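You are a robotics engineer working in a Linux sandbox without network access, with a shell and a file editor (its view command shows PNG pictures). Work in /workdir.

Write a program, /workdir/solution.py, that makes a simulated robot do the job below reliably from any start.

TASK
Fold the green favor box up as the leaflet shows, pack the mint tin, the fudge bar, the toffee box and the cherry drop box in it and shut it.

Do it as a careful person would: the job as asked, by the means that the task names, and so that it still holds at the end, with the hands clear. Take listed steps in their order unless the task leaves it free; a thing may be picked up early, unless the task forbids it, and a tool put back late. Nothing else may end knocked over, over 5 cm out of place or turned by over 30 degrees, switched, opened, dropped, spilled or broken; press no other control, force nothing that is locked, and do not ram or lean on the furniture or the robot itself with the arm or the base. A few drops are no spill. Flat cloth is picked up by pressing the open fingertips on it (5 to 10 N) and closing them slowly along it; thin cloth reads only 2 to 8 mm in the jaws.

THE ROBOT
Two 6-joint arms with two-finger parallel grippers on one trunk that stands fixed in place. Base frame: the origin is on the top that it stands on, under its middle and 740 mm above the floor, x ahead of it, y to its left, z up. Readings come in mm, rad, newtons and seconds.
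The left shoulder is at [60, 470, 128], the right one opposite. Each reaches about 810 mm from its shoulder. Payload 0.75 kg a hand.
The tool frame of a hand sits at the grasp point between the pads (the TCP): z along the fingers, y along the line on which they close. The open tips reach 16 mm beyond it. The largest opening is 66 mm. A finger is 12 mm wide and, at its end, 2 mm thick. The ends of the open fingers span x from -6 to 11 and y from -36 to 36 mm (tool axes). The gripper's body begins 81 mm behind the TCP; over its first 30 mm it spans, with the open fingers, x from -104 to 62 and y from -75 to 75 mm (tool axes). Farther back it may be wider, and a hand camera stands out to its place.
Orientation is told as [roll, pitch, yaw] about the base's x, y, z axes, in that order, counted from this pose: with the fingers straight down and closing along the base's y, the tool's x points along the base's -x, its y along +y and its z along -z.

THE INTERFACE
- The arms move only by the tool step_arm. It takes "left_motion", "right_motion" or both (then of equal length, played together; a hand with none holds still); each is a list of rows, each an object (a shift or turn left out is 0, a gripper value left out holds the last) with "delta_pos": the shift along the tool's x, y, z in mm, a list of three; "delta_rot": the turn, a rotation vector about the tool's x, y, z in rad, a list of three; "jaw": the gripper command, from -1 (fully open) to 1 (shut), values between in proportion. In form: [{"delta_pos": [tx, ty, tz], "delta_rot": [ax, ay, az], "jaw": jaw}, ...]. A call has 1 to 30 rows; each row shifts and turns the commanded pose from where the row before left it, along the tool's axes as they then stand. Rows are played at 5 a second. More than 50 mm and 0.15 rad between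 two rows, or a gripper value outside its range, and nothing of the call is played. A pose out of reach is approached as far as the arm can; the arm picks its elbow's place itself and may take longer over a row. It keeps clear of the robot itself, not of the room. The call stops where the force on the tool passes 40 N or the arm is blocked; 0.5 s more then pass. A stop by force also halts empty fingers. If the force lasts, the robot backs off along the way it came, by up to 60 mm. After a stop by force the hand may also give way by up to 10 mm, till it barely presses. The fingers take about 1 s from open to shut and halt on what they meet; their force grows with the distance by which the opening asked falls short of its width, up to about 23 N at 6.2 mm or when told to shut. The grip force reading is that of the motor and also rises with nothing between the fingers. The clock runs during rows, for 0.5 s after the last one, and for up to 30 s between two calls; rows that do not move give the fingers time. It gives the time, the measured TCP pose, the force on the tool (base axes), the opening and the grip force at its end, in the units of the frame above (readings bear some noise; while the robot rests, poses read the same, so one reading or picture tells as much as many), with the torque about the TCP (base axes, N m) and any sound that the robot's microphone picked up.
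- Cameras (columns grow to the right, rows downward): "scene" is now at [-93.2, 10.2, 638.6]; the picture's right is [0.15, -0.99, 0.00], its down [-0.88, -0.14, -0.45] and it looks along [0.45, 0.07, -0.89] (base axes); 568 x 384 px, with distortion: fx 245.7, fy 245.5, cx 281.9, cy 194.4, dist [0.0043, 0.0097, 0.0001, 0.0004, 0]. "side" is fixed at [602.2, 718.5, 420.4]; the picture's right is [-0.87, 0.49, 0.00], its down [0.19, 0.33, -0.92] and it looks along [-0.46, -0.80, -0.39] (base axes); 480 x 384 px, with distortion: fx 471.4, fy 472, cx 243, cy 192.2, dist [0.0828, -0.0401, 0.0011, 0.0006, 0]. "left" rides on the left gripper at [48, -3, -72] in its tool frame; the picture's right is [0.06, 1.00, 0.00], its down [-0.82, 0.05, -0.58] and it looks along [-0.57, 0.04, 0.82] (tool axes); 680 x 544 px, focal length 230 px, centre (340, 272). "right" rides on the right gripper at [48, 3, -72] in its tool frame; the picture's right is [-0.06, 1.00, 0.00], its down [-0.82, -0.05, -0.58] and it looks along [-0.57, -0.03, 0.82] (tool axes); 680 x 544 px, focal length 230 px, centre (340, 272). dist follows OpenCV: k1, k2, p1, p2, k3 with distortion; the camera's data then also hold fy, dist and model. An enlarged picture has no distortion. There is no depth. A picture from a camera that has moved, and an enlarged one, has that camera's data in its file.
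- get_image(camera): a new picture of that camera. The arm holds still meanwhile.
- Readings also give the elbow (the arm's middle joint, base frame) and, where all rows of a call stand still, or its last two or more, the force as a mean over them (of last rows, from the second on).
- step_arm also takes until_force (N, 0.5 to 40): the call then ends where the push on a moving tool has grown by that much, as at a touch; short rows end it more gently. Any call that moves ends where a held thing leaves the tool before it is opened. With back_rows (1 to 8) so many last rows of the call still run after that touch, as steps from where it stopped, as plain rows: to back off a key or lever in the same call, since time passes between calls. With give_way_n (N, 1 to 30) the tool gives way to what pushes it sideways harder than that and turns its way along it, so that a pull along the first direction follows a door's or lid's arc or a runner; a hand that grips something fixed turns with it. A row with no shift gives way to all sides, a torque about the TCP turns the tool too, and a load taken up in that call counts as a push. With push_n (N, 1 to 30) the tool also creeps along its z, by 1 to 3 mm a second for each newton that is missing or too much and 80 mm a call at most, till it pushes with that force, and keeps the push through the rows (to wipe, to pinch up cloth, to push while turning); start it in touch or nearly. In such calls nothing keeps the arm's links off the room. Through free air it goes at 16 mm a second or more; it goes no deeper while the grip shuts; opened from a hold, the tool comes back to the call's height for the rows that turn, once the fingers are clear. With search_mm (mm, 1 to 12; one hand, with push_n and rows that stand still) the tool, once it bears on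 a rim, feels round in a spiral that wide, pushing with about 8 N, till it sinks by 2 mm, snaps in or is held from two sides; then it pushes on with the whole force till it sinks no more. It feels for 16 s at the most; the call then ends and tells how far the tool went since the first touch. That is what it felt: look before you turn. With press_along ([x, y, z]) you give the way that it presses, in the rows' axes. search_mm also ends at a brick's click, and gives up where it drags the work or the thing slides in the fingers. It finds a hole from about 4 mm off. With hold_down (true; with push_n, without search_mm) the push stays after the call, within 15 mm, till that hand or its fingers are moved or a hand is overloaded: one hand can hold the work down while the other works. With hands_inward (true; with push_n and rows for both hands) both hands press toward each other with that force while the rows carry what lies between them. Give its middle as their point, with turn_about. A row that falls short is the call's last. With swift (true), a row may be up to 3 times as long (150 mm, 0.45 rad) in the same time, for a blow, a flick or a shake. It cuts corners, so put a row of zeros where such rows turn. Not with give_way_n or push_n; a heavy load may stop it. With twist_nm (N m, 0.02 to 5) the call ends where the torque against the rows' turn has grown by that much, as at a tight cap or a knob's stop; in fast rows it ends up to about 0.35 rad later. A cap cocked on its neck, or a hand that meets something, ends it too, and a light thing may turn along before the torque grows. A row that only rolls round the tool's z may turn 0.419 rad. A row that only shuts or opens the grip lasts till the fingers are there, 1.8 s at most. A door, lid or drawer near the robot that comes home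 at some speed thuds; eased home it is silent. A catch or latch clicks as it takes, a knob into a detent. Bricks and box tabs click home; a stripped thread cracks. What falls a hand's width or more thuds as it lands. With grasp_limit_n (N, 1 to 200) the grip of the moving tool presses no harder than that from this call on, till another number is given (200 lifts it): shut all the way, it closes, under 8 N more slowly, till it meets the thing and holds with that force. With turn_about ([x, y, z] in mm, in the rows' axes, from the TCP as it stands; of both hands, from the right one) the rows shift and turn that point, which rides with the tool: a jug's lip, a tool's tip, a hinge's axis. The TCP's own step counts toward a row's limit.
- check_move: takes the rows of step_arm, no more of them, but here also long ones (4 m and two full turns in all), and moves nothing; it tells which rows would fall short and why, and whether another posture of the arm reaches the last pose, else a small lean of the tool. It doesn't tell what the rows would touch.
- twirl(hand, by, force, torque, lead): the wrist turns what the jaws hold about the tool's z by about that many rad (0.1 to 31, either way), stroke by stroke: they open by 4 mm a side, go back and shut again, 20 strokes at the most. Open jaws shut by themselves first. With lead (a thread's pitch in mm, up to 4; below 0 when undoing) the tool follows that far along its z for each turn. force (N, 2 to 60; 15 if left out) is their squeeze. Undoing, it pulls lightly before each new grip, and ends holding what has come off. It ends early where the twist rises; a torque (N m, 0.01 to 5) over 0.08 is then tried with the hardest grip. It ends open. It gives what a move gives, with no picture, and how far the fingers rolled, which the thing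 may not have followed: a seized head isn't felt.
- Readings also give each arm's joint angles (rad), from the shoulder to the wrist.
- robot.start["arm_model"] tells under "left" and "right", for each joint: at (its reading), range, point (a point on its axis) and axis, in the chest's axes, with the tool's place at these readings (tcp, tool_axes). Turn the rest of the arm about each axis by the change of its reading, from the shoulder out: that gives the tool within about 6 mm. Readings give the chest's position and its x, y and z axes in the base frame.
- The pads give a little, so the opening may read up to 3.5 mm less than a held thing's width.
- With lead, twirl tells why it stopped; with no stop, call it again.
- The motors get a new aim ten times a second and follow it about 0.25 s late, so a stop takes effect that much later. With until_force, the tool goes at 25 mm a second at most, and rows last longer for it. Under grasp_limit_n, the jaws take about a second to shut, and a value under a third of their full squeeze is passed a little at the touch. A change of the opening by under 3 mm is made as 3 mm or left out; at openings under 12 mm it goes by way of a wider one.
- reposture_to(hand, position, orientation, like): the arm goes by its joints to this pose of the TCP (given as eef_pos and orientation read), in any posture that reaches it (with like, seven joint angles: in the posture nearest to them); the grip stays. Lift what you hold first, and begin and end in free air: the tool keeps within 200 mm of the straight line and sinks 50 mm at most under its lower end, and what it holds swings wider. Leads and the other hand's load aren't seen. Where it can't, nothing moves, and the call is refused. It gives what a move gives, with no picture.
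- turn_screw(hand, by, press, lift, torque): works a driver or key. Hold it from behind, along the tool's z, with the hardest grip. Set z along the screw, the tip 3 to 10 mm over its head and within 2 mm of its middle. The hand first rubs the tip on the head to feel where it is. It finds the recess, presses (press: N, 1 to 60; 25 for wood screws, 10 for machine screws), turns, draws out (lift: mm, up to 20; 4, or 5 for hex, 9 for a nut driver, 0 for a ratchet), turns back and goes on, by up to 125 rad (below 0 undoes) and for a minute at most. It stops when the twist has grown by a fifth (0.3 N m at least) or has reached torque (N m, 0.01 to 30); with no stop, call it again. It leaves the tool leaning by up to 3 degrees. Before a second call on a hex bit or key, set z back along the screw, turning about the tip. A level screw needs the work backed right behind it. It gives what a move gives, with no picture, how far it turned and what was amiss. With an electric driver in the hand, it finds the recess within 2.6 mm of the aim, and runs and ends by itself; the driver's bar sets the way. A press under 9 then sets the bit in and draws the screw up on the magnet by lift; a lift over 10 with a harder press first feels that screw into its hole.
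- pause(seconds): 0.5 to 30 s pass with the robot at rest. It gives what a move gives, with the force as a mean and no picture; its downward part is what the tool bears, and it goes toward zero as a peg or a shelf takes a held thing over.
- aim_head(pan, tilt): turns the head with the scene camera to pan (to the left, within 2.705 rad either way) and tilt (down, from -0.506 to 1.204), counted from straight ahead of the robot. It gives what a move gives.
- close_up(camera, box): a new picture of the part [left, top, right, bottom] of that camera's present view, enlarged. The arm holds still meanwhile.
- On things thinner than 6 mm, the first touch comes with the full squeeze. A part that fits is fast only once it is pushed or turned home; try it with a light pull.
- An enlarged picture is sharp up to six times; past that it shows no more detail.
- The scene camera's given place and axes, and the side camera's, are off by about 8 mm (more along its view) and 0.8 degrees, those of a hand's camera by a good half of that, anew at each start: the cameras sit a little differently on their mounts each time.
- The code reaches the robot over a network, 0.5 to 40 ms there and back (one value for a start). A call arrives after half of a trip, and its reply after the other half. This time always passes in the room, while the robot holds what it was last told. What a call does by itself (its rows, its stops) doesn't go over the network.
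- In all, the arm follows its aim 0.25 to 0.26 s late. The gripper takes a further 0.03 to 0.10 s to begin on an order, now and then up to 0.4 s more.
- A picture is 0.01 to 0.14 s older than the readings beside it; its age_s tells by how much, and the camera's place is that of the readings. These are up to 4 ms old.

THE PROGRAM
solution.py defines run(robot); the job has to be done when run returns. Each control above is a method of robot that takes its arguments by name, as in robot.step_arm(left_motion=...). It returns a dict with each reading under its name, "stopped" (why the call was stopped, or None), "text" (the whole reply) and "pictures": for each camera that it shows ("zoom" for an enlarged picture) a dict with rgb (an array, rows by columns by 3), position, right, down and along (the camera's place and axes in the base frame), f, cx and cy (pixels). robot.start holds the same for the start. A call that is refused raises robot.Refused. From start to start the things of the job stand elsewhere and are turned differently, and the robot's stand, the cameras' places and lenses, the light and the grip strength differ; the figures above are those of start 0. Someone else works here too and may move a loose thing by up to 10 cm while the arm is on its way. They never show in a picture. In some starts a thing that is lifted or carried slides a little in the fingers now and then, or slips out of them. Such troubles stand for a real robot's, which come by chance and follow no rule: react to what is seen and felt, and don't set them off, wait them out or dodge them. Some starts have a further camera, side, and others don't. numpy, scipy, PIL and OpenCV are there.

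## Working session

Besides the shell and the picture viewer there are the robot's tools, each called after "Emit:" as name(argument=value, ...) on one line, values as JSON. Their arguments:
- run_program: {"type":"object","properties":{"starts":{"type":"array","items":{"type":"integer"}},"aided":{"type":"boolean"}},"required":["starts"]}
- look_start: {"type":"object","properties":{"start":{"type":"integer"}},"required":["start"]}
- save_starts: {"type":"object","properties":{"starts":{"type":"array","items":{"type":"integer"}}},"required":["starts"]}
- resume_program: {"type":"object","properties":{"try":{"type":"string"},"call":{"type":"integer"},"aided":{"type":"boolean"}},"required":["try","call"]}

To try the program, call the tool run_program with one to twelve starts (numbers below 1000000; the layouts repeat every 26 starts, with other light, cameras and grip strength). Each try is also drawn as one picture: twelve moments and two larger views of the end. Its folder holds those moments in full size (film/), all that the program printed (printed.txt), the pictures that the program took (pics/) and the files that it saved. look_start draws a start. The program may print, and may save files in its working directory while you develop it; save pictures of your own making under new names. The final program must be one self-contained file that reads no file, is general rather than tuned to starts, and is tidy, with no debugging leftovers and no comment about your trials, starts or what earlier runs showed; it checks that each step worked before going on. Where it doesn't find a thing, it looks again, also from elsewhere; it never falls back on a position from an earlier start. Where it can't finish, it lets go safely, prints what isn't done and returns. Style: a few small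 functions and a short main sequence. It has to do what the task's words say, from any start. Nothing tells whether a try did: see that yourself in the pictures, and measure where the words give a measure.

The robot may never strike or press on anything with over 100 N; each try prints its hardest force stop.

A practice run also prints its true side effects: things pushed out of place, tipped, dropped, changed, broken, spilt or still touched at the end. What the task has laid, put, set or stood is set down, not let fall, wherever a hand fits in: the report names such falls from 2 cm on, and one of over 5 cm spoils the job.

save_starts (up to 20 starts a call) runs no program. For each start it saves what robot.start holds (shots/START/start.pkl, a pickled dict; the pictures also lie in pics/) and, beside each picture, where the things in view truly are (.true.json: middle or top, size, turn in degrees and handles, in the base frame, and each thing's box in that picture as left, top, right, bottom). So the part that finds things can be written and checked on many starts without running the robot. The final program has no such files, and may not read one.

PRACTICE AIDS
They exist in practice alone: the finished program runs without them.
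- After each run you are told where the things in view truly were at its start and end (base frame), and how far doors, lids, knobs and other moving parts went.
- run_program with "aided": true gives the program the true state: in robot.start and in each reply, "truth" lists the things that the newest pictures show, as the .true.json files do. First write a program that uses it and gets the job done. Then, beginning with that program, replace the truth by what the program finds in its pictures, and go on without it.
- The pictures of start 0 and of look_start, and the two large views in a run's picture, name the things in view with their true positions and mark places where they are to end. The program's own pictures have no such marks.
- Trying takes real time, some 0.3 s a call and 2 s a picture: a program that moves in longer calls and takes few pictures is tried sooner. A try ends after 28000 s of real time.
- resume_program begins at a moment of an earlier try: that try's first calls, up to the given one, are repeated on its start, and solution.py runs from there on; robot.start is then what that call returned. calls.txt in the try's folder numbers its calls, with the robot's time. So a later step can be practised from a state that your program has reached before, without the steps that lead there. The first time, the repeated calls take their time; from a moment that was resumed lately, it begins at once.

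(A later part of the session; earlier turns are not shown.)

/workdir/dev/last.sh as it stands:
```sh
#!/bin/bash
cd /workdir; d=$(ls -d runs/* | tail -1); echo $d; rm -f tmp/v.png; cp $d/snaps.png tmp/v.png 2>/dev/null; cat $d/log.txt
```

```bash
cd /workdir; dev/last.sh | cut -c1-250
```

```text
runs/032_start24
more     L -30,-90,18 e0,-2,1 F1,-1,11 g2 | box=226,3,1,-180,0 mint =26,-306,9,116 fudge=167,-274,9,-66 toffe=63,251,9,23 cherr=72,339,9,111 back ear-=89 front ear-=91 back=93 front=88 lid=-34 back ear+=86
lifted   L -29,-92,30 e1,-3,-1 F1,-8,-2 g2 R 11,222,7 e-1,0,0 F-1,1,-6 g0 | box=227,4,15,-179,7 outer-=2 back=87
up       L -33,-93,18 e-3,-5,1 F0,8,7 g2 R 11,102,72 e-1,0,0 F-3,-6,1 g48 | box=229,7,1,-180,0 back ear-=90 inner+=6 top+=15 outer+=85 front ear+=92 back ear+=89
down     L -33,-92,18 e-4,-4,2 F2,10,11 g2 R 10,72,40 e-2,-1,2 F-3,-7,4 g48 | top+=67 inner+=46 outer+=90
CKPT astride call 137 t 278.9
gap 42   L -32,-91,19 e-3,-3,2 F0,6,7 g2 R 11,73,20 e-1,-2,2 F-2,-7,2 g42 | box=228,5,2,-180,0 inner+=71 top+=68
STOP stopped in row 2 (right hand): the held thing left the tool; the commanded pose is now the measured one
gap 38   L -32,-90,19 e0,0,0 F0,0,0 g2 R 12,79,6 e0,2,-2 F3,6,1 g38 | inner+=84 outer+=87 front ear+=89
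gap 28   L -32,-90,19 e0,0,0 F0,-1,0 g2 R 13,84,7 e1,2,-1 F3,9,-4 g28 | box=228,3,3,-180,1 back ear-=88 inner+=98 top+=65
gap 22   L -32,-90,19 e0,1,0 F-1,-2,2 g2 R 12,85,8 e0,0,-1 F3,9,-4 g22 | box=228,2,5,-180,2 outer+=89 inner+=103
gap 16   L -32,-89,19 e0,1,1 F-1,-2,0 g2 R 12,89,9 e0,1,-1 F4,9,-3 g17 | inner+=110
gap 11   L -32,-89,19 e0,1,1 F-1,-2,0 g2 R 13,91,10 e1,0,-1 F3,10,-3 g11 | inner+=116
light    L -31,-88,19 e1,2,1 F-1,-2,1 g2 R 13,91,11 e1,1,-1 F4,11,0 g9 |
dragged  L -30,-88,19 e2,2,1 F-1,0,0 g2 R 13,91,5 e1,1,-1 F-2,-5,1 g9 | box=227,1,2,-179,0
hard     L -31,-88,20 e1,2,1 F0,-2,0 g2 R 13,91,5 e1,1,-1 F-2,-6,0 g8 |
open     L -31,-89,20 e1,2,1 F-1,-2,0 g2 R 12,91,5 e0,1,-1 F-1,-5,0 g40 | inner+=104 top+=57
CKPT side call 158 t 298.1
```

View /workdir/tmp/v.png

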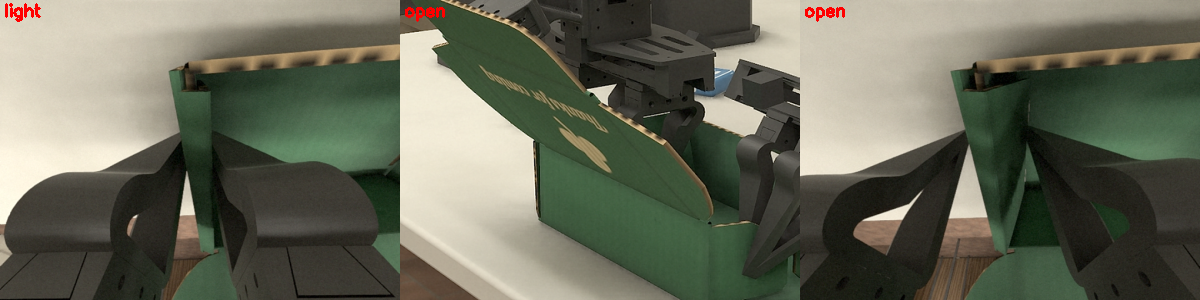

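```bash
cd /workdir; ls; ls dev; wc -l dev/*.py; cat dev/p1_model.py dev/p3_move.py
```

```text
dev
pics
runs
shots
solution.py
start0
tmp
base0.py
cal1.py
cal2.py
col.py
dbg.py
dry.py
flat.py
fr1.py
last.sh
mk.sh
off1.py
old_p5.txt
p1_model.py
p2_see.py
p3_move.py
p4_cal.py
p5_fold.py
rect.py
tab.py
tip1.py
tip2.py
   77 dev/base0.py
   26 dev/cal1.py
   35 dev/cal2.py
   68 dev/col.py
   97 dev/dbg.py
   32 dev/dry.py
   61 dev/flat.py
   20 dev/fr1.py
   23 dev/off1.py
  200 dev/p1_model.py
  226 dev/p2_see.py
  173 dev/p3_move.py
   36 dev/p4_cal.py
  241 dev/p5_fold.py
   20 dev/rect.py
   12 dev/tab.py
   18 dev/tip1.py
   60 dev/tip2.py
 1425 total
"""Folds the green favor box as its leaflet shows, packs the four sweets in it and shuts it.

Lengths are in mm and angles in degrees, but for joints. The box frame has its origin on the
table under the middle of the floor, x toward the front wall, y along it and z up.
"""
import re

import cv2
import numpy as np
from scipy.ndimage import gaussian_filter, map_coordinates
from scipy.spatial.transform import Rotation

X, Y, Z = np.eye(3)


class Failed(Exception):
    """A step did not work."""


# ---------------------------------------------------------------- poses

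def unit(v):
    return np.asarray(v, float) / np.linalg.norm(v)


def pose(place=(0, 0, 0), axes=np.eye(3)):
    T = np.eye(4)
    T[:3, :3], T[:3, 3] = axes, place
    return T


def turn(axis, degrees, about=(0, 0, 0)):
    R = cv2.Rodrigues(np.radians(degrees) * np.asarray(axis, float))[0]
    return pose(about - R @ about, R)


def nudge(six):
    """The pose of a small shift and a rotation vector."""
    return pose(six[:3]) @ turn(six[3:], 1)


def apply(T, points):
    return np.asarray(points, float) @ T[:3, :3].T + T[:3, 3]


def rotvec(R):
    return Rotation.from_matrix(R[:3, :3]).as_rotvec()


def between(A, B, share):
    R = A[:3, :3] @ cv2.Rodrigues(share * rotvec(A[:3, :3].T @ B[:3, :3]))[0]
    return pose(A[:3, 3] + share * (B[:3, 3] - A[:3, 3]), R)


# ---------------------------------------------------------------- the box

CARD = 3.0
FLOOR_X, FLOOR_Y, WALL, LID = 54.0, 93.2, 53.3, 104.0


def blank():
    """Each panel's parent, a point and the axis of its crease, and its outline on the flat blank."""
    def both(half):
        return half + [(x, -y) for x, y in half[::-1]]

    panels = {
        'floor': (None, (0, 0), Z, both([(54, 93.2), (-54, 93.2)])),
        'front': ('floor', (54, 0), -Y, both([(97, 3), (107.4, 11), (107.4, 90.2), (54, 90.2)])),
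        'back': ('floor', (-54, 0), Y, both([(-54, 90.2), (-107.4, 90.2)])),
        'lid': ('back', (-107.4, 0), Y, both([(-107.4, 82), (-211.4, 82)])),
        'tuck': ('lid', (-211.4, 0), Y, both([(-211.4, 76.7), (-236, 76.7), (-246, 73.5), (-254.5, 65), (-257.5, 54)])),
    }
    ear = [(57.6, 90), (57.6, 134.6), (61.4, 139.1), (89.5, 139.1), (103.5, 114), (105.6, 90)]
    wing = [(-110, 82), (-110, 86), (-114.7, 96), (-121, 103.4), (-129, 110), (-140, 117.4), (-153.5, 125),
            (-189, 125), (-204.2, 82)]
    for side, mark in ((1, '+'), (-1, '-')):
        for name, parent, crease, outline in (
                ('front ear', 'front', 90, ear),
                ('back ear', 'back', 90, [(-x, y) for x, y in ear]),
                ('outer', 'floor', 93.2, [(55.5, 93.2), (55.5, 146.2), (-55.5, 146.2), (-55.5, 93.2)]),
                ('top', 'outer' + mark, 146.2, [(51.5, 146.2), (51.2, 153.2), (-51.2, 153.2), (-51.5, 146.2)]),
                ('inner', 'top' + mark, 153.2, [(51.2, 153.2), (48.6, 203.4), (-48.6, 203.4), (-51.2, 153.2)]),
                ('wing', 'lid', 82, wing)):
            panels[name + mark] = (parent, (0, side * crease), side * X, [(x, side * y) for x, y in outline])
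    return panels


PANELS = blank()
NAMES = list(PANELS)
SLOTS = [[(a * x, b * y) for x, y in ((17.6, 84.2), (39.6, 84.2), (39.6, 88.6), (17.6, 88.6))]
         for a in (1, -1) for b in (1, -1)]


def panel_poses(angles):
    """How each panel has moved from the flat blank, in the box frame, at these fold angles."""
    poses = {'floor': np.eye(4)}
    for name in NAMES[1:]:
        parent, point, axis, _ = PANELS[name]
        poses[name] = poses[parent] @ turn(axis, angles.get(name, 0), np.array([*point, CARD / 2]))
    return poses


def inside(outline, point):
    return cv2.pointPolygonTest(np.float32(outline), (float(point[0]), float(point[1])), False) > 0


def edge_samples():
    """Points along the cut edges: panel number, place on the blank, outward normal, and whether
    a neighbour lies against that edge while the blank is flat."""
    rows = []
    outlines = [(k, PANELS[name][3], 1) for k, name in enumerate(NAMES) if k] + [(0, slot, -1) for slot in SLOTS]
    for k, outline, outward in outlines:
        corners = np.array(outline, float)
        for a, b in zip(corners, np.roll(corners, -1, 0)):
            length = np.linalg.norm(b - a)
            normal = np.array([b[1] - a[1], a[0] - b[0]]) / length
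            normal *= -outward if inside(outline, (a + b) / 2 + 0.3 * normal) else outward
            for along in np.linspace(2, length - 2, int(length / 3)) if length > 6 else ():
                point = a + (b - a) * along / length
                near = [reach for reach in (0.5, 4) if k and any(inside(p[3], point + reach * normal)
                                                                 for p in PANELS.values())]
                if 0.5 not in near:
                    rows.append((k, *point, *normal, bool(near)))
    rows = np.array(rows)
    flat = np.zeros((len(rows), 1))
    return rows[:, 0].astype(int), np.c_[rows[:, 1:3], flat + CARD / 2], np.c_[rows[:, 3:5], flat], rows[:, 5] > 0


EDGE_PANEL, EDGE_POINT, EDGE_NORMAL, EDGE_SLIT = edge_samples()
PANEL_MAP = np.full((480, 560), -1, np.int32)
for number, panel in enumerate(PANELS.values()):
    cv2.fillPoly(PANEL_MAP, [np.int32(np.round(np.array(panel[3]) + (280, 240)))], number)


def hidden(points, own, eye, poses):
    """Which of the points some other panel hides from the eye."""
    covered = np.zeros(len(points), bool)
    for k, T in enumerate(poses):
        a, b = apply(np.linalg.inv(T), eye), apply(np.linalg.inv(T), points)
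        share = (CARD / 2 - a[2]) / (b[:, 2] - a[2] + 1e-9)
        hit = a + share[:, None] * (b - a)
        column, row = np.clip(hit[:, :2] + (280.5, 240.5), 0, (559, 479)).astype(int).T
        covered |= (share > 0) & (share < 1) & (PANEL_MAP[row, column] == k) & (own != k)
    return covered


# ---------------------------------------------------------------- the arms

HANDS = ('left', 'right')
SIDE = {'left': 1, 'right': -1}
JOINTS = [0, 1, 3, 4, 5, 6]
FINGERTIP = pose((3.5, 0, 16.4))
# The outline of a finger's end as its camera sees it: outer edge, end, inner edge (fingertip frame, shut).
FINGER_END = np.array([(9.6, 2.1, -15.6), (5.1, 0, -0.6), (-5.05, 0, -0.6), (-9.55, 1.0, -15.6)])
OPEN = 66.0


def read_tool(reply, hand):
    axes = Rotation.from_euler('xyz', reply[hand + '_orientation']).as_matrix() @ np.diag([-1.0, 1, -1])
    return pose(reply[hand + '_eef_pos'], axes)


class Chain:
    """An arm's kinematics as its motors see them."""

    def __init__(self, start, hand):
        model, chest = start['arm_model'][hand], np.array(start['chest position'])
        self.rest, self.range = np.array(model['at'])[JOINTS], np.array(model['range'])[JOINTS]
        self.points = np.array(model['point'])[JOINTS] + chest
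        self.axes = np.array([unit(model['axis'][j]) for j in JOINTS])
        self.tool = pose(model['tcp'] + chest, Rotation.from_matrix(np.transpose(model['tool_axes'])).as_matrix())

    def links(self, q):
        T, moved = np.eye(4), []
        for axis, point, angle in zip(self.axes, self.points, np.degrees(q - self.rest)):
            T = T @ turn(axis, angle, point)
            moved.append(T)
        return np.array(moved)

    def forward(self, q):
        return self.links(q)[-1] @ self.tool

    def jacobian(self, q):
        links = self.links(q)
        axes = np.einsum('jab,jb->ja', links[:, :3, :3], self.axes)
        points = np.einsum('jab,jb->ja', links[:, :3, :3], self.points) + links[:, :3, 3]
        return np.vstack([np.cross(axes, (links[-1] @ self.tool)[:3, 3] - points).T, axes.T])

    def solve(self, goal, q, forward=None):
        """The joint angles next to q at which forward gives the goal, and by how much that is missed."""
        forward, scale = forward or self.forward, np.array([1, 1, 1, 200, 200, 200])
        for _ in range(60):
            T = forward(q)
            error = np.r_[goal[:3, 3] - T[:3, 3], rotvec(goal[:3, :3] @ T[:3, :3].T)] * scale
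            if np.abs(error).max() < 0.02:
                break
            J = self.jacobian(q) * scale[:, None]
            step = np.linalg.solve(J.T @ J + 4 * np.eye(6), J.T @ error)
            q = q + step * min(1, 0.3 / np.abs(step).max())
        return q, np.abs(error).max()


# ---------------------------------------------------------------- moving

STIFFNESS = np.array([60, 265, 227, 78, 37, 10.4])
FRICTION = np.array([4, 16, 10, 4, 5, 4]) * 1e-3


def grasp(tip, bearing, lean, roll=0):
    """A pose of the fingertips. The hand leans from upright toward a bearing. At roll 0 the fingers close
    across that bearing, with the camera underneath."""
    return pose(tip) @ turn(Z, bearing) @ turn(Y, lean) @ turn(Z, roll) @ turn(X, 180)


class Arm:
    """Plans in true poses of the fingertips and leads the soft joints by what their friction holds back."""

    def __init__(self, start, hand, belief):
        self.hand, self.side, self.belief, self.chain = hand, SIDE[hand], belief, belief.chains[hand]
        self.mount = np.linalg.inv(read_tool(start, hand) @ FINGERTIP) @ Picture(start['pictures'][hand]).told
        self.read(start)
        self.let_be()

    def read(self, reply):
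        rough = np.array(reply[self.hand + '_joint angles'])[JOINTS]
        self.q = self.chain.solve(read_tool(reply, self.hand), rough)[0]
        self.gap = reply[self.hand + '_finger_gap']

    def let_be(self):
        """Takes the measured pose as the commanded one, as the robot does at the start and after a stop."""
        self.aim, self.command = self.q.copy(), self.chain.forward(self.q)
        self.heading, self.bias, self.push = np.zeros(6), np.zeros(6), np.zeros(3)

    def tip(self, q=None):
        return self.belief.fingertip(self.hand, self.q if q is None else q)

    @property
    def goal(self):
        return self.tip(self.aim)

    @property
    def facing(self):
        """The sign of the box's y on this arm's side."""
        return self.side if self.belief.box()[0, 0] > 0 else -self.side

    def at(self, tip, bearing, lean, roll=0, lower=0):
        """A grasp in the box frame, told as for the left hand and mirrored for the right. With the gap
        between the fingers given as lower, the point is that of the lower finger."""
        s = self.facing
        return self.belief.box() @ grasp(np.multiply(tip, (1, s, 1)), s * bearing, lean, s * roll) \
            @ pose((0, -s * np.sign(roll) * lower / 2, 0))

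    def joints_for(self, goal, q):
        q, miss = self.chain.solve(goal, q, self.tip)
        if miss > 1 or (q < self.chain.range[:, 0] + 0.02).any() or (q > self.chain.range[:, 1] - 0.02).any():
            raise Failed(f'the {self.hand} hand cannot reach {np.round(goal[:3, 3])} {q} {miss}')
        return q

    def posture_for(self, goal):
        """The joint angles for a goal with the forearm turned least."""
        found = []
        for bend, roll in ((1, 0), (1, 2), (1, -2), (-1, 0), (-1, 2), (-1, -2)):
            try:
                found.append(self.joints_for(goal, np.r_[self.chain.rest[:3], 0, bend, roll]))
            except Failed:
                pass
        if not found:
            raise Failed(f'the {self.hand} hand cannot reach {np.round(goal[:3, 3])}')
        return min(found, key=lambda q: abs(q[3]) + (q[4] < 0))

    def row(self, q, push):
        """The row that takes the joints to q, with the fingertips pushing with a force (N) on what they touch."""
        self.heading = np.clip(self.heading + (q - self.aim) / 1e-3, -1, 1)
        self.bias *= np.exp(-np.abs(q - self.aim) / 0.04)
        self.aim, self.push = q, push
        strain = self.chain.jacobian(q)[:3].T @ push / 1000 / STIFFNESS
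        self.heading = np.clip(self.heading + 0.3 * strain / FRICTION, -1, 1)
        lag = FRICTION * self.heading
        reach = np.hypot(*(apply(self.chain.forward(q), (0, 0, -100)) - self.chain.points[1])[:2])
        lag[1] += (reach - 330) * (2.2e-5 * self.heading[1] - 5.5e-5)
        command = self.chain.forward(q + lag + self.bias + strain)
        step = np.linalg.inv(self.command) @ command
        self.command = command
        return {'delta_pos': step[:3, 3].tolist(), 'delta_rot': rotvec(step).tolist()}


class Rig:
    def __init__(self, robot):
        self.robot, self.reply = robot, robot.start
        self.belief = Belief({hand: Chain(robot.start, hand) for hand in HANDS})
        self.arms = self.left, self.right = [Arm(robot.start, hand, self.belief) for hand in HANDS]
        self.scene = Picture(robot.start['pictures']['scene'])

    def play(self, plans, gap=None, **options):
        """Plays each arm's list of joint angles and pushes. Card that slips from the fingers is no cause to stop."""
        gap, slips = gap or {}, 0
        while any(plans.values()):
            rows = {arm: [arm.row(*step) if step else {} for step in plan[:30]] for arm, plan in plans.items()}
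            for arm in gap:
                rows[arm][0]['jaw'] = 1 - 2 * gap[arm] / OPEN
            self.reply = self.robot.step_arm(**{arm.hand + '_motion': rows[arm] for arm in rows}, **options)
            stop, done = self.reply['stopped'], 30
            for arm in self.arms:
                arm.read(self.reply)
            if stop:
                log('STOP', stop)
                for arm in self.arms:
                    arm.let_be()
                slips += 1
                if 'left the tool' not in stop or slips > 3:
                    raise Failed('a move was stopped: ' + stop)
                done = int(re.search(r'row (\d+)', stop)[1]) - 1
            plans = {arm: plan[done:] for arm, plan in plans.items()}

    def move(self, paths, speed=120, gap=None, push=None):
        """Leads each arm through its list of poses, at a speed in mm/s. The fingers go to their gap at
        once; the push (N, per arm) is reached by the end of the first stretch."""
        plans = {arm: [(arm.aim, arm.push)] for arm in paths}
        for goals in zip(*paths.values()):
            starts = [arm.tip(plan[-1][0]) for arm, plan in plans.items()]
            pushes = [(plan[-1][1], np.array((push or {}).get(arm, (0, 0, 0)), float)) for arm, plan in plans.items()]
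            span = max(max(np.linalg.norm(b[:3, 3] - a[:3, 3]) * 5 / speed,
                           np.linalg.norm(rotvec(a.T @ b)) / min(0.09, speed / 700), np.linalg.norm(g - f) / 2.5)
                       for a, b, (f, g) in zip(starts, goals, pushes))
            count = max(1, int(np.ceil(span - 0.1)))
            for share in np.arange(1, count + 1) / count:
                for (arm, plan), a, b, (f, g) in zip(plans.items(), starts, goals, pushes):
                    plan.append((arm.joints_for(between(a, b, share), plan[-1][0]), f + share * (g - f)))
        self.play({arm: plan[1:] for arm, plan in plans.items()}, gap)

    def swing(self, goals, gap=None):
        """Takes arms by their joints to poses in free air."""
        ways = {arm: np.linspace(arm.aim, arm.posture_for(goal), 41) for arm, goal in goals.items()}
        steps = [np.linalg.inv(arm.tip(p)) @ arm.tip(q) for arm, way in ways.items() for p, q in zip(way, way[1:])]
        count = int(np.ceil(40 * max(max(np.linalg.norm(T[:3, 3]) / 30, np.linalg.norm(rotvec(T)) / 0.1)
                                     for T in steps)))
        count = max(count, *(int(np.abs(way[-1] - way[0]).max() / 0.14) + 1 for way in ways.values()))
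        self.play({arm: [(q, np.zeros(3)) for q in np.linspace(way[0], way[-1], count + 1)[1:]]
                   for arm, way in ways.items()}, gap)

    def settle(self, *arms, within=0.7):
        """Corrects the commands of hands in free air till they stand at their goals."""
        for _ in range(5):
            off = [arm for arm in arms if np.linalg.norm((arm.tip() - arm.goal)[:3, 3]) > within]
            if not off:
                return
            for arm in off:
                error = arm.aim - arm.q
                matters = np.linalg.norm(arm.chain.jacobian(arm.q)[:3], axis=0) * np.abs(error) > within / 2
                back = matters & (error * arm.heading < 0)
                arm.heading = np.where(back, np.sign(error), arm.heading)
                arm.bias = np.where(back, -0.35 * FRICTION * arm.heading, arm.bias + 0.9 * error * matters)
            self.play({arm: [(arm.aim, arm.push)] for arm in off})

    def grip(self, gaps, force=200):
        self.play({arm: [None] for arm in gaps}, gaps, grasp_limit_n=force)

    def wait(self, seconds):
        self.reply = self.robot.pause(seconds=seconds)
        for arm in self.arms:
            arm.read(self.reply)

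    def hand_view(self, arm):
        return View(self.belief, self.robot.get_image(camera=arm.hand)['pictures'][arm.hand], arm)

    def scene_view(self, points=None):
        """The head's picture, enlarged to the part that shows the points if any are given."""
        if points is None:
            return View(self.belief, self.robot.get_image(camera='scene')['pictures']['scene'])
        pixels = self.scene.project(self.scene.told @ nudge(self.belief['scene']), np.array(points, float))
        size = np.array(self.scene.rgb.shape[1::-1])
        box = np.r_[np.clip(pixels.min(0) - 6, 0, size - 20), np.clip(pixels.max(0) + 6, 20, size)]
        return View(self.belief, self.robot.close_up(camera='scene', box=box.tolist())['pictures']['zoom'])
```

```bash
cd /workdir; cat dev/p5_fold.py dev/dbg.py; cat tmp/e.py; cat dev/mk.sh dev/last.sh
```

```text
# ---------------------------------------------------------------- folding

def polar(centre, radius, angle, below=0):
    """A point of a panel that has turned up by an angle about centre, as (outward, up), or one below it."""
    c, s = np.cos(np.radians(angle)), np.sin(np.radians(angle))
    return centre[0] + radius * c + below * s, centre[1] + radius * s - below * c


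def raised(T, height):
    return pose((0, 0, height)) @ T


def backed(T, distance):
    return T @ pose((0, 0, -distance))


def press(rig, spots, force=9, clear=45):
    """Sets fingertips down on the card."""
    rig.move({arm: [raised(T, clear), raised(T, 8)] for arm, T in spots.items()})
    rig.move({arm: [T] for arm, T in spots.items()}, speed=40)
    rig.move({arm: [T] for arm, T in spots.items()}, push={arm: (0, 0, -force) for arm in spots})


def lift_off(rig, *arms, height=60):
    rig.move({arm: [arm.goal, raised(arm.goal, 10)] for arm in arms}, speed=60)
    rig.move({arm: [raised(arm.goal, height)] for arm in arms})


def stand_by(rig, *arms):
    """Takes hands aside, out of the head's sight of the box."""
    rig.swing({arm: grasp((290, 300 * arm.side, 170), -45 * arm.side + 180, 5) for arm in arms})


def look(rig, shift=4, yaw=2, **folds):
    """Finds the box anew from the head."""
    rig.belief.reset('box', [shift, shift, 0.01, 0.01, 0.01, yaw])
    view = rig.scene_view(np.vstack([apply(T, EDGE_POINT[EDGE_PANEL == k]) for k, T in enumerate(rig.belief.panels())]))
    share = view.fit_box((20, 12, 8, 4, 2))
    log('look', round(share, 2), rig.belief['box'], {k: round(v) for k, v in rig.belief.angles().items() if abs(v) > 1})
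    if share < 0.35:
        raise Failed('the box is not as expected')
    return share


def expect(rig, spread, angles):
    for name, angle in angles.items():
        rig.belief.reset(name, spread, angle)


def drag(rig, arms, x, y):
    """Slides the box to a place, squarely, under fingertips that press on it."""
    for _ in range(4):
        now = rig.belief['box']
        if np.hypot(x - now[0], y - now[1]) < 4 and abs(now[5]) < 2:
            return
        box, goal = rig.belief.box(), pose((x, y, 0))
        way = [between(box, goal, share) @ np.linalg.inv(box) for share in (0.25, 0.5, 0.75, 1)]
        rig.move({arm: [pose(apply(T, arm.goal[:3, 3]), arm.goal[:3, :3]) for T in way] for arm in arms},
                 speed=50, push={arm: arm.push for arm in arms})
        rig.belief.x[rig.belief.index['box']] = x, y, 0, 0, 0, 0
        look(rig, 8, 4)
    raise Failed('the box does not slide into place')


def square_up(rig, x, y):
    spots = {arm: arm.at((-10, 70, 3), 90, 30, 90) for arm in rig.arms}
    rig.swing({arm: raised(T, 60) for arm, T in spots.items()}, gap={arm: 0 for arm in rig.arms})
    press(rig, spots, 4)
    drag(rig, rig.arms, x, y)
    lift_off(rig, *rig.arms)


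def raise_front(rig):
    """Folds the front wall up with a finger from under its overhang, and past upright so that it stays."""
    left, right = rig.arms

    def finger(radius, angle):
        x, z = polar((FLOOR_X, CARD / 2), radius, angle)
        return right.at((x, 35, z), 52, 50 - 0.2 * max(0, angle - 90))

    hold = left.at((-35, 0, 3.5), 110, 35)
    rig.swing({left: raised(hold, 50), right: raised(finger(85, 0), 60)}, gap={left: OPEN, right: 0})
    press(rig, {left: hold})
    look(rig)
    rig.move({right: [finger(85, 10), finger(78, -12)]})
    rig.move({right: [finger(50, -17)]}, speed=40)
    rig.move({right: [finger(46, angle) for angle in np.linspace(-10, 165, 15)]}, speed=60)
    state(rig, 'over')
    rig.wait(18)
    rig.move({right: [finger(46, angle) for angle in (150, 130, 110, 90)] + [finger(90, 70)]})
    rig.move({arm: [raised(arm.goal, 10), raised(arm.goal, 100)] for arm in rig.arms})
    stand_by(rig, *rig.arms)
    expect(rig, 5, {'front': 90, 'front ear+': -14, 'front ear-': -14})


def slide(rig, arm, x, yaw):
    """Takes the box by its front wall and slides it along the table to a place straight ahead."""
    start = rig.belief['box']
    spot = apply(panel_poses(rig.belief.angles())['front'], (92, 32, CARD / 2))
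    grip = rig.belief.box() @ grasp((*spot[:2], 30), 0, 0, -90)
    rig.swing({arm: backed(grip, 60)}, gap={arm: 40})
    rig.move({arm: [grip]}, speed=80)
    rig.settle(arm, within=1.5)
    rig.grip({arm: 0}); state(rig, 'gripped')
    held = np.linalg.inv(rig.belief.box()) @ grip
    way = np.linspace((start[0], start[1], start[5]), (x, 0, yaw), 13)[1:]
    way[:, :2] += ((245, 20) - way[:, :2]) * np.minimum(1, 1.3 * np.sin(np.radians(way[:, 2:])) ** 2)
    rig.move({arm: [pose((a, b, 1)) @ turn(Z, c) @ held for a, b, c in way]}, speed=70)
    rig.grip({arm: 30})
    rig.move({arm: [backed(arm.goal, 70)]})
    rig.belief.x[rig.belief.index['box']] = x, 0, 0, 0, 0, yaw


def raise_back(rig):
    """Folds the back wall up, and past upright, by a wing of the overhanging lid."""
    left, right = rig.arms

    def wing(back, lid, out=0):
        box = rig.belief.box()
        return box @ panel_poses({'back': back, 'lid': lid})['lid'] @ np.linalg.inv(box) \
            @ right.at((-170, 98 + out, CARD / 2), 100, 90, -90)

    hold = left.at((14, -40, 3.5), 0, 14, 180)
    rig.swing({left: raised(hold, 75), right: raised(wing(0, 0, 50), 130)}, gap={left: OPEN, right: OPEN})
    press(rig, {left: hold})
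    rig.move({right: [wing(0, -4, 50), wing(0, -4)]}, speed=80)
    rig.grip({right: 0})
    forward = rig.belief.box()[:3, 0]
    rig.move({right: [wing(back, 0) for back in np.linspace(10, 80, 7)]}, speed=70, push={right: Z}); state(rig, '80')
    rig.move({right: [wing(95, -15), wing(110, -33)]}, speed=40, push={right: 3 * forward - 2 * Z}); state(rig, '110')
    rig.move({right: [wing(123, -48), wing(137, -64)]}, speed=40, push={right: 2.5 * forward - 6 * Z}); state(rig, 'over')
    rig.wait(18)
    rig.move({right: [wing(110, -50), wing(84, -38)]}, speed=70)
    rig.grip({right: 30})
    rig.move({right: [wing(84, -38, 60)]})
    lift_off(rig, left, height=100)
    stand_by(rig, left, right)
    expect(rig, 6, {'back': 78, 'lid': -36})


def hold_back(rig, arm):
    """Pinches a back ear, holding the back wall upright and the box on the table."""
    def ear(back):
        box = rig.belief.box()
        return box @ turn(Y, back - 90, (-FLOOR_X, 0, CARD / 2)) @ np.linalg.inv(box) \
            @ arm.at((-27, 90, 21), 90, 0, 90) @ turn(Y, 20)

    leaning = ear(rig.belief['back'][0])
    rig.swing({arm: backed(leaning, 65)}, gap={arm: 50})
    rig.move({arm: [leaning]}, speed=80)
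    rig.settle(arm, within=1.5)
    rig.grip({arm: 0}); state(rig, 'ear')
    rig.move({arm: [ear(94)]}, speed=30, push={arm: -4 * Z}); state(rig, 'upright')
    expect(rig, 2, {'back': 91})


def hold_front(rig, arm):
    """Pinches the front wall, holding it upright and the box on the table."""
    x = apply(panel_poses(rig.belief.angles())['front'], (92, 0, CARD / 2))[0]
    over, hold = arm.at((x, 48, 28), 90, 15, 180), arm.at((FLOOR_X + 1, 48, 28), 90, 15, 180)
    rig.swing({arm: backed(over, 60)}, gap={arm: 40})
    rig.move({arm: [over]}, speed=80)
    rig.settle(arm, within=1.5)
    rig.move({arm: [hold]}, speed=10, gap={arm: 0})
    expect(rig, 2, {'front': 90})


def let_go(rig, *arms, gap=40):
    rig.grip({arm: gap for arm in arms})
    rig.move({arm: [backed(arm.goal, 70)] for arm in arms})


def fold_ear(rig, arm, wall):
    """Sweeps an ear inward, far enough that it springs back to square."""
    name = f"{wall} ear{'+' if arm.facing > 0 else '-'}"
    end = 1 if wall == 'front' else -1

    def finger(angle):
        ear = panel_poses({**rig.belief.angles(), name: angle})[name]
        x, y, _ = apply(ear, (end * 76, arm.facing * 129, -7))
        if wall == 'front':
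            return arm.at((x, abs(y), 18), 105, 20, 165)
        bearing, lean = (np.interp(angle, (55, 90, 125, 160), v) for v in ((90, 90, 55, 35), (40, 24, 15, 18)))
        return arm.at((x, abs(y), 18), bearing, lean, 290 - bearing)

    start = rig.belief[name][0] - 18
    rig.swing({arm: raised(backed(finger(start), 45), 30)}, gap={arm: 0})
    rig.move({arm: [backed(finger(start), 45), finger(start)]})
    rig.move({arm: [finger(angle) for angle in np.linspace(start, 158, 10)[1:]]}, speed=70)
    rig.wait(5); state(rig, name)
    rig.move({arm: [finger(angle) for angle in (140, 115, 90, 70)]})
    rig.move({arm: [backed(arm.goal, 30), raised(backed(arm.goal, 30), 40)]}); state(rig, 'rest')
    expect(rig, 10, {name: 88})


def fold_ears(rig):
    for arm, other in (rig.arms[::-1], rig.arms):
        hold_front(rig, other); state(rig, 'held')
        if other is rig.left:
            shift = pose((230 - rig.belief['box'][0], -rig.belief['box'][1], 0))
            rig.move({other: [raised(shift @ other.goal, 1), shift @ other.goal]}, speed=70)
            rig.belief.x[rig.belief.index['box'][:2]] = 230, 0; state(rig, 'slid')
        for wall in ('back', 'front'):
            fold_ear(rig, arm, wall)
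        if other is rig.left:
            let_go(rig, other); state(rig, 'let go')


def astride(arm, y, z, lean=48, gap=0):
    return arm.at((12, y, z), 90, lean, -90, gap)


def roll_side(rig, arm, other):
    """Raises an outer wall and rolls its inner wall over the ears. The other hand holds the box, and tilts
    it to let a finger under the card."""
    rig.swing({arm: astride(arm, 228, 60)}, gap={arm: 0})
    rig.move({arm: [astride(arm, 222, 7)]}, speed=80)
    rig.settle(arm, within=1.5)
    box, hold = rig.belief.box(), other.goal
    tilted = box @ turn(X, 5 * arm.facing, (0, -205 * arm.facing, 0)) @ np.linalg.inv(box) @ hold
    rig.move({other: [raised(tilted, 4)]}, speed=30); state(rig, 'lifted')
    rig.move({arm: [astride(arm, 188, 8)]}, speed=50)
    rig.move({other: [hold], arm: [astride(arm, 185, 20)]}, speed=30, push={other: -4 * Z})
    rig.move({arm: [astride(arm, 176, 42)]}, speed=60)
    rig.grip({arm: 48})
    rig.move({arm: [astride(arm, *polar((FLOOR_Y, 1.5), 89, a), 48, -48) for a in (55, 70, 85, 95)]}, speed=70); state(rig, 'up')
    rig.move({arm: [astride(arm, y, z, lean, 48) for y, z, lean in ((103, 48, 48), (98, 38, 45), (97, 36, 28), (97, 33, 10))]},
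             speed=60); state(rig, 'down')


def lock_side(rig, arm):
    at = (0, 110 * arm.facing, 40)
    for gap, z in ((42, 18), (38, 8), (28, 8), (22, 9), (16, 10), (11, 11)):
        rig.move({arm: [astride(arm, 96, z, 1, gap)]}, speed=40, gap={arm: gap}); rig.wait(0.5); state(rig, f'gap {gap}')
    rig.grip({arm: 0}, 3); snap(rig, 'light', at, 260, (arm.hand,))
    rig.move({arm: [astride(arm, 95, 6, 0, 10)]}, speed=15, push={arm: -4 * Z}); state(rig, 'dragged')
    rig.move({arm: [arm.goal]})
    rig.grip({arm: 0}); state(rig, 'hard')
    rig.grip({arm: 40}); snap(rig, 'open', at, 260, ('side', arm.hand))


# ---- development only
import pickle, sys, time, os
np.set_printoptions(precision=1, suppress=True, linewidth=220)
LOG = open('log.txt', 'w') if __name__ != '__main__' else sys.stdout
def log(*a):
    print(*a, file=LOG); LOG.flush()
def overlay(view, name=None):
    im = view.picture.rgb[..., ::-1].copy()
    which, locate, normal = view.outline()
    for u, v in locate(): im[int(v + .5), int(u + .5)] = (0, 0, 255)
    if name: cv2.imwrite(name, im)
    return im
def true_box(truth):
    M={'left front ear':(79.1,-113.4),'right front ear':(79.1,113.4),'left outer wall':(0,-120.1),'right outer wall':(0,120.1),'left wall top':(0,-149.8),'right wall top':(0,149.8),'left inner wall':(0,-179.1),'right inner wall':(0,179.1),'left back ear':(-79.1,-113.4),'right back ear':(-79.1,113.4),'':(0,0)}
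    A=[];B=[]
    for t in truth:
        n=t['name'][len('green favor box '):]
        if t['name'].startswith('green') and n in M: A.append(complex(*M[n]));B.append(complex(*t['centre'][:2]))
    A=np.array(A);B=np.array(B); r=((B-B.mean())*np.conj(A-A.mean())).sum(); r/=abs(r); o=B.mean()-r*A.mean()
    return np.array([o.real,o.imag,np.degrees(np.angle(r))])
TN = {'front wall':'front','back wall':'back','lid':'lid'}
for w_, m_ in (('left','-'),('right','+')):
    TN.update({w_+' front ear':'front ear'+m_, w_+' back ear':'back ear'+m_, w_+' outer wall':'outer'+m_, w_+' wall top':'top'+m_, w_+' inner wall':'inner'+m_, w_+' lid wing':'wing'+m_})
def truth_line(reply):
    out = []
    for t in reply.get('truth') or []:
        n = t['name'][len('green favor box '):]
        if t['name'] == 'green favor box': out.insert(0, f"box{t['centre']}y{t['yaw']-90:.0f}t{t['tilt']}")
        elif 'now' in t and abs(t['now']) > 0.5: out.append(f"{TN.get(n, n)}={t['now']:.0f}")
    return ' '.join(out)
class Counted:
    def __init__(self, robot, n=0):
        self.r, self.n, self.start, self.last = robot, n, robot.start, robot.start
        self.Refused = robot.Refused
    def __getattr__(self, k):
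        def f(**a):
            self.n += 1; self.last = getattr(self.r, k)(**a)
            if 'sound' in self.last['text'] or 'click' in self.last['text']: log('  SOUND', [l for l in self.last['text'].split('\n') if 'sound' in l or 'click' in l])
            return self.last
        return f
def ckpt(rig, name):
    robot = rig.robot; rig.robot = None
    d = dict(n=robot.n, rig={k: v for k, v in rig.__dict__.items() if k not in ('belief', 'arms', 'left', 'right', 'scene')}, scene=rig.scene.__dict__,
             x=rig.belief.x, P=rig.belief.P, start=rig.first, arms=[{k: v for k, v in a.__dict__.items() if k not in ('belief', 'chain')} for a in rig.arms])
    pickle.dump(d, open(f'ck_{name}.pkl', 'wb')); rig.robot = robot; log('CKPT', name, 'call', robot.n, 't', rig.reply['time_s'])
def fresh(robot):
    rig = Rig(Counted(robot)); rig.first = robot.start; return rig
def restore(robot, path):
    d = pickle.load(open(path, 'rb'))
    class F: start = d['start']
    rig = Rig(F); rig.__dict__.update(d['rig']); rig.robot = Counted(robot, d['n']); rig.belief.x, rig.belief.P = d['x'], d['P']; rig.scene.__dict__ = d['scene']
    for a, s in zip(rig.arms, d['arms']): s.pop('goal', 0); a.__dict__.update(s)
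    return rig
SNAPS = []
LAST = {}
def state(rig, tag=''):
    B = np.linalg.inv(rig.belief.box()); I = lambda v: ','.join(str(int(round(x))) for x in v)
    arms = [f"{a.hand[0].upper()} {I((B @ a.tip())[:3, 3])} e{I(B[:3,:3] @ (a.tip() - a.goal)[:3, 3])} F{I(rig.reply[a.hand + '_force'])} g{a.gap:.0f}" for a in rig.arms if a.tip()[2, 3] < 160]
    now = truth_now(rig.robot.last); new = {k: v for k, v in now.items() if np.abs(np.subtract(LAST.get(k, 0), v)).max() > 1.4}; LAST.update(new)
    log(f'{tag:8s}', *arms, '|', *[f'{k}={I(np.atleast_1d(v))}' for k, v in new.items()])
def truth_now(reply):
    out = {}
    for t in reply.get('truth') or []:
        n = t['name'][len('green favor box '):]
        if t['name'] == 'green favor box': out['box'] = (*t['centre'], t['yaw'] - 90, t['tilt'])
        elif 'now' in t: out[TN.get(n, n)] = t['now']
        elif not t['name'].startswith('green') and 'yaw' in t: out[t['name'][:5]] = (*t['centre'], t['yaw'])
    return out
def snap(rig, tag='', at=(0, 0, 30), size=330, cams=('side', 'scene')):
    P = apply(rig.belief.box(), at); ims = []
    for cam in cams:
        if cam in HANDS:
            im = rig.robot.get_image(camera=cam)['pictures'][cam]['rgb']
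        else:
            pic = rig.first['pictures'][cam]; H, W = pic['rgb'].shape[:2]; d = P - pic['position']; z = d @ pic['along']
            c = np.array([pic['cx'] + pic['f'] * (d @ pic['right']) / z, pic['cy'] + pic['f'] * (d @ pic['down']) / z]); w = min(W, size * pic['f'] / z); h = w * H / W
            x = float(np.clip(c[0] - w / 2, 0, W - w)); y = float(np.clip(c[1] - h / 2, 0, H - h))
            im = rig.robot.close_up(camera=cam, box=[x, y, x + w, y + h])['pictures']['zoom']['rgb']
        im = cv2.resize((255 * (im[..., ::-1] / 255.) ** .75).astype(np.uint8), (400, 300), interpolation=cv2.INTER_AREA)
        cv2.putText(im, tag, (4, 16), 0, .55, (0, 0, 255), 2); SNAPS.append(im)
    n = 4 if len(SNAPS) > 3 else len(SNAPS); L = SNAPS + [0 * SNAPS[0]] * (-len(SNAPS) % n)
    cv2.imwrite('snaps.png', np.vstack([np.hstack(L[i:i + n]) for i in range(0, len(L), n)]))
    state(rig, tag)
def run(robot):
    import traceback
    try: experiment(robot)
    except Exception: log(traceback.format_exc()[-900:])
TRACE = []
_play = Rig.play
def play(self, rows, gap=None, **o):
    _play(self, rows, gap, **o)
    for arm in rows:
        TRACE.append(dict(hand=arm.hand, q=arm.q.copy(), aim=arm.aim.copy(), sent=arm.chain.solve(arm.command, arm.aim)[0], heading=arm.heading.copy(), push=arm.push.copy(), t=self.reply['time_s'], F=self.reply[arm.hand + '_force'], tip=arm.tip(), n=len(rows[arm])))
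    pickle.dump(TRACE, open('trace.pkl', 'wb'))
Rig.play = play
def experiment(robot):
    rig = restore(robot, '/workdir/runs/030_start24/ck_held.pkl'); L, R = rig.arms
    rig.belief.x[rig.belief.index['box']] = 228, 1, 0, 0, 0, -180
    box = rig.belief.box()
    rig.move({L: [box @ turn(Y, 8, (-54, 0, 1.5)) @ np.linalg.inv(box) @ L.goal]}, speed=30, push={L: -6 * Z}); state(rig, 'more')
    roll_side(rig, R, L); ckpt(rig, 'astride')
    lock_side(rig, R); ckpt(rig, 'side')
#!/bin/bash
# usage: mk.sh < experiment
cd /workdir; cat dev/p[0-9]_*.py dev/dbg.py - > solution.py
#!/bin/bash
cd /workdir; d=$(ls -d runs/* | tail -1); echo $d; rm -f tmp/v.png; cp $d/snaps.png tmp/v.png 2>/dev/null; cat $d/log.txt
```

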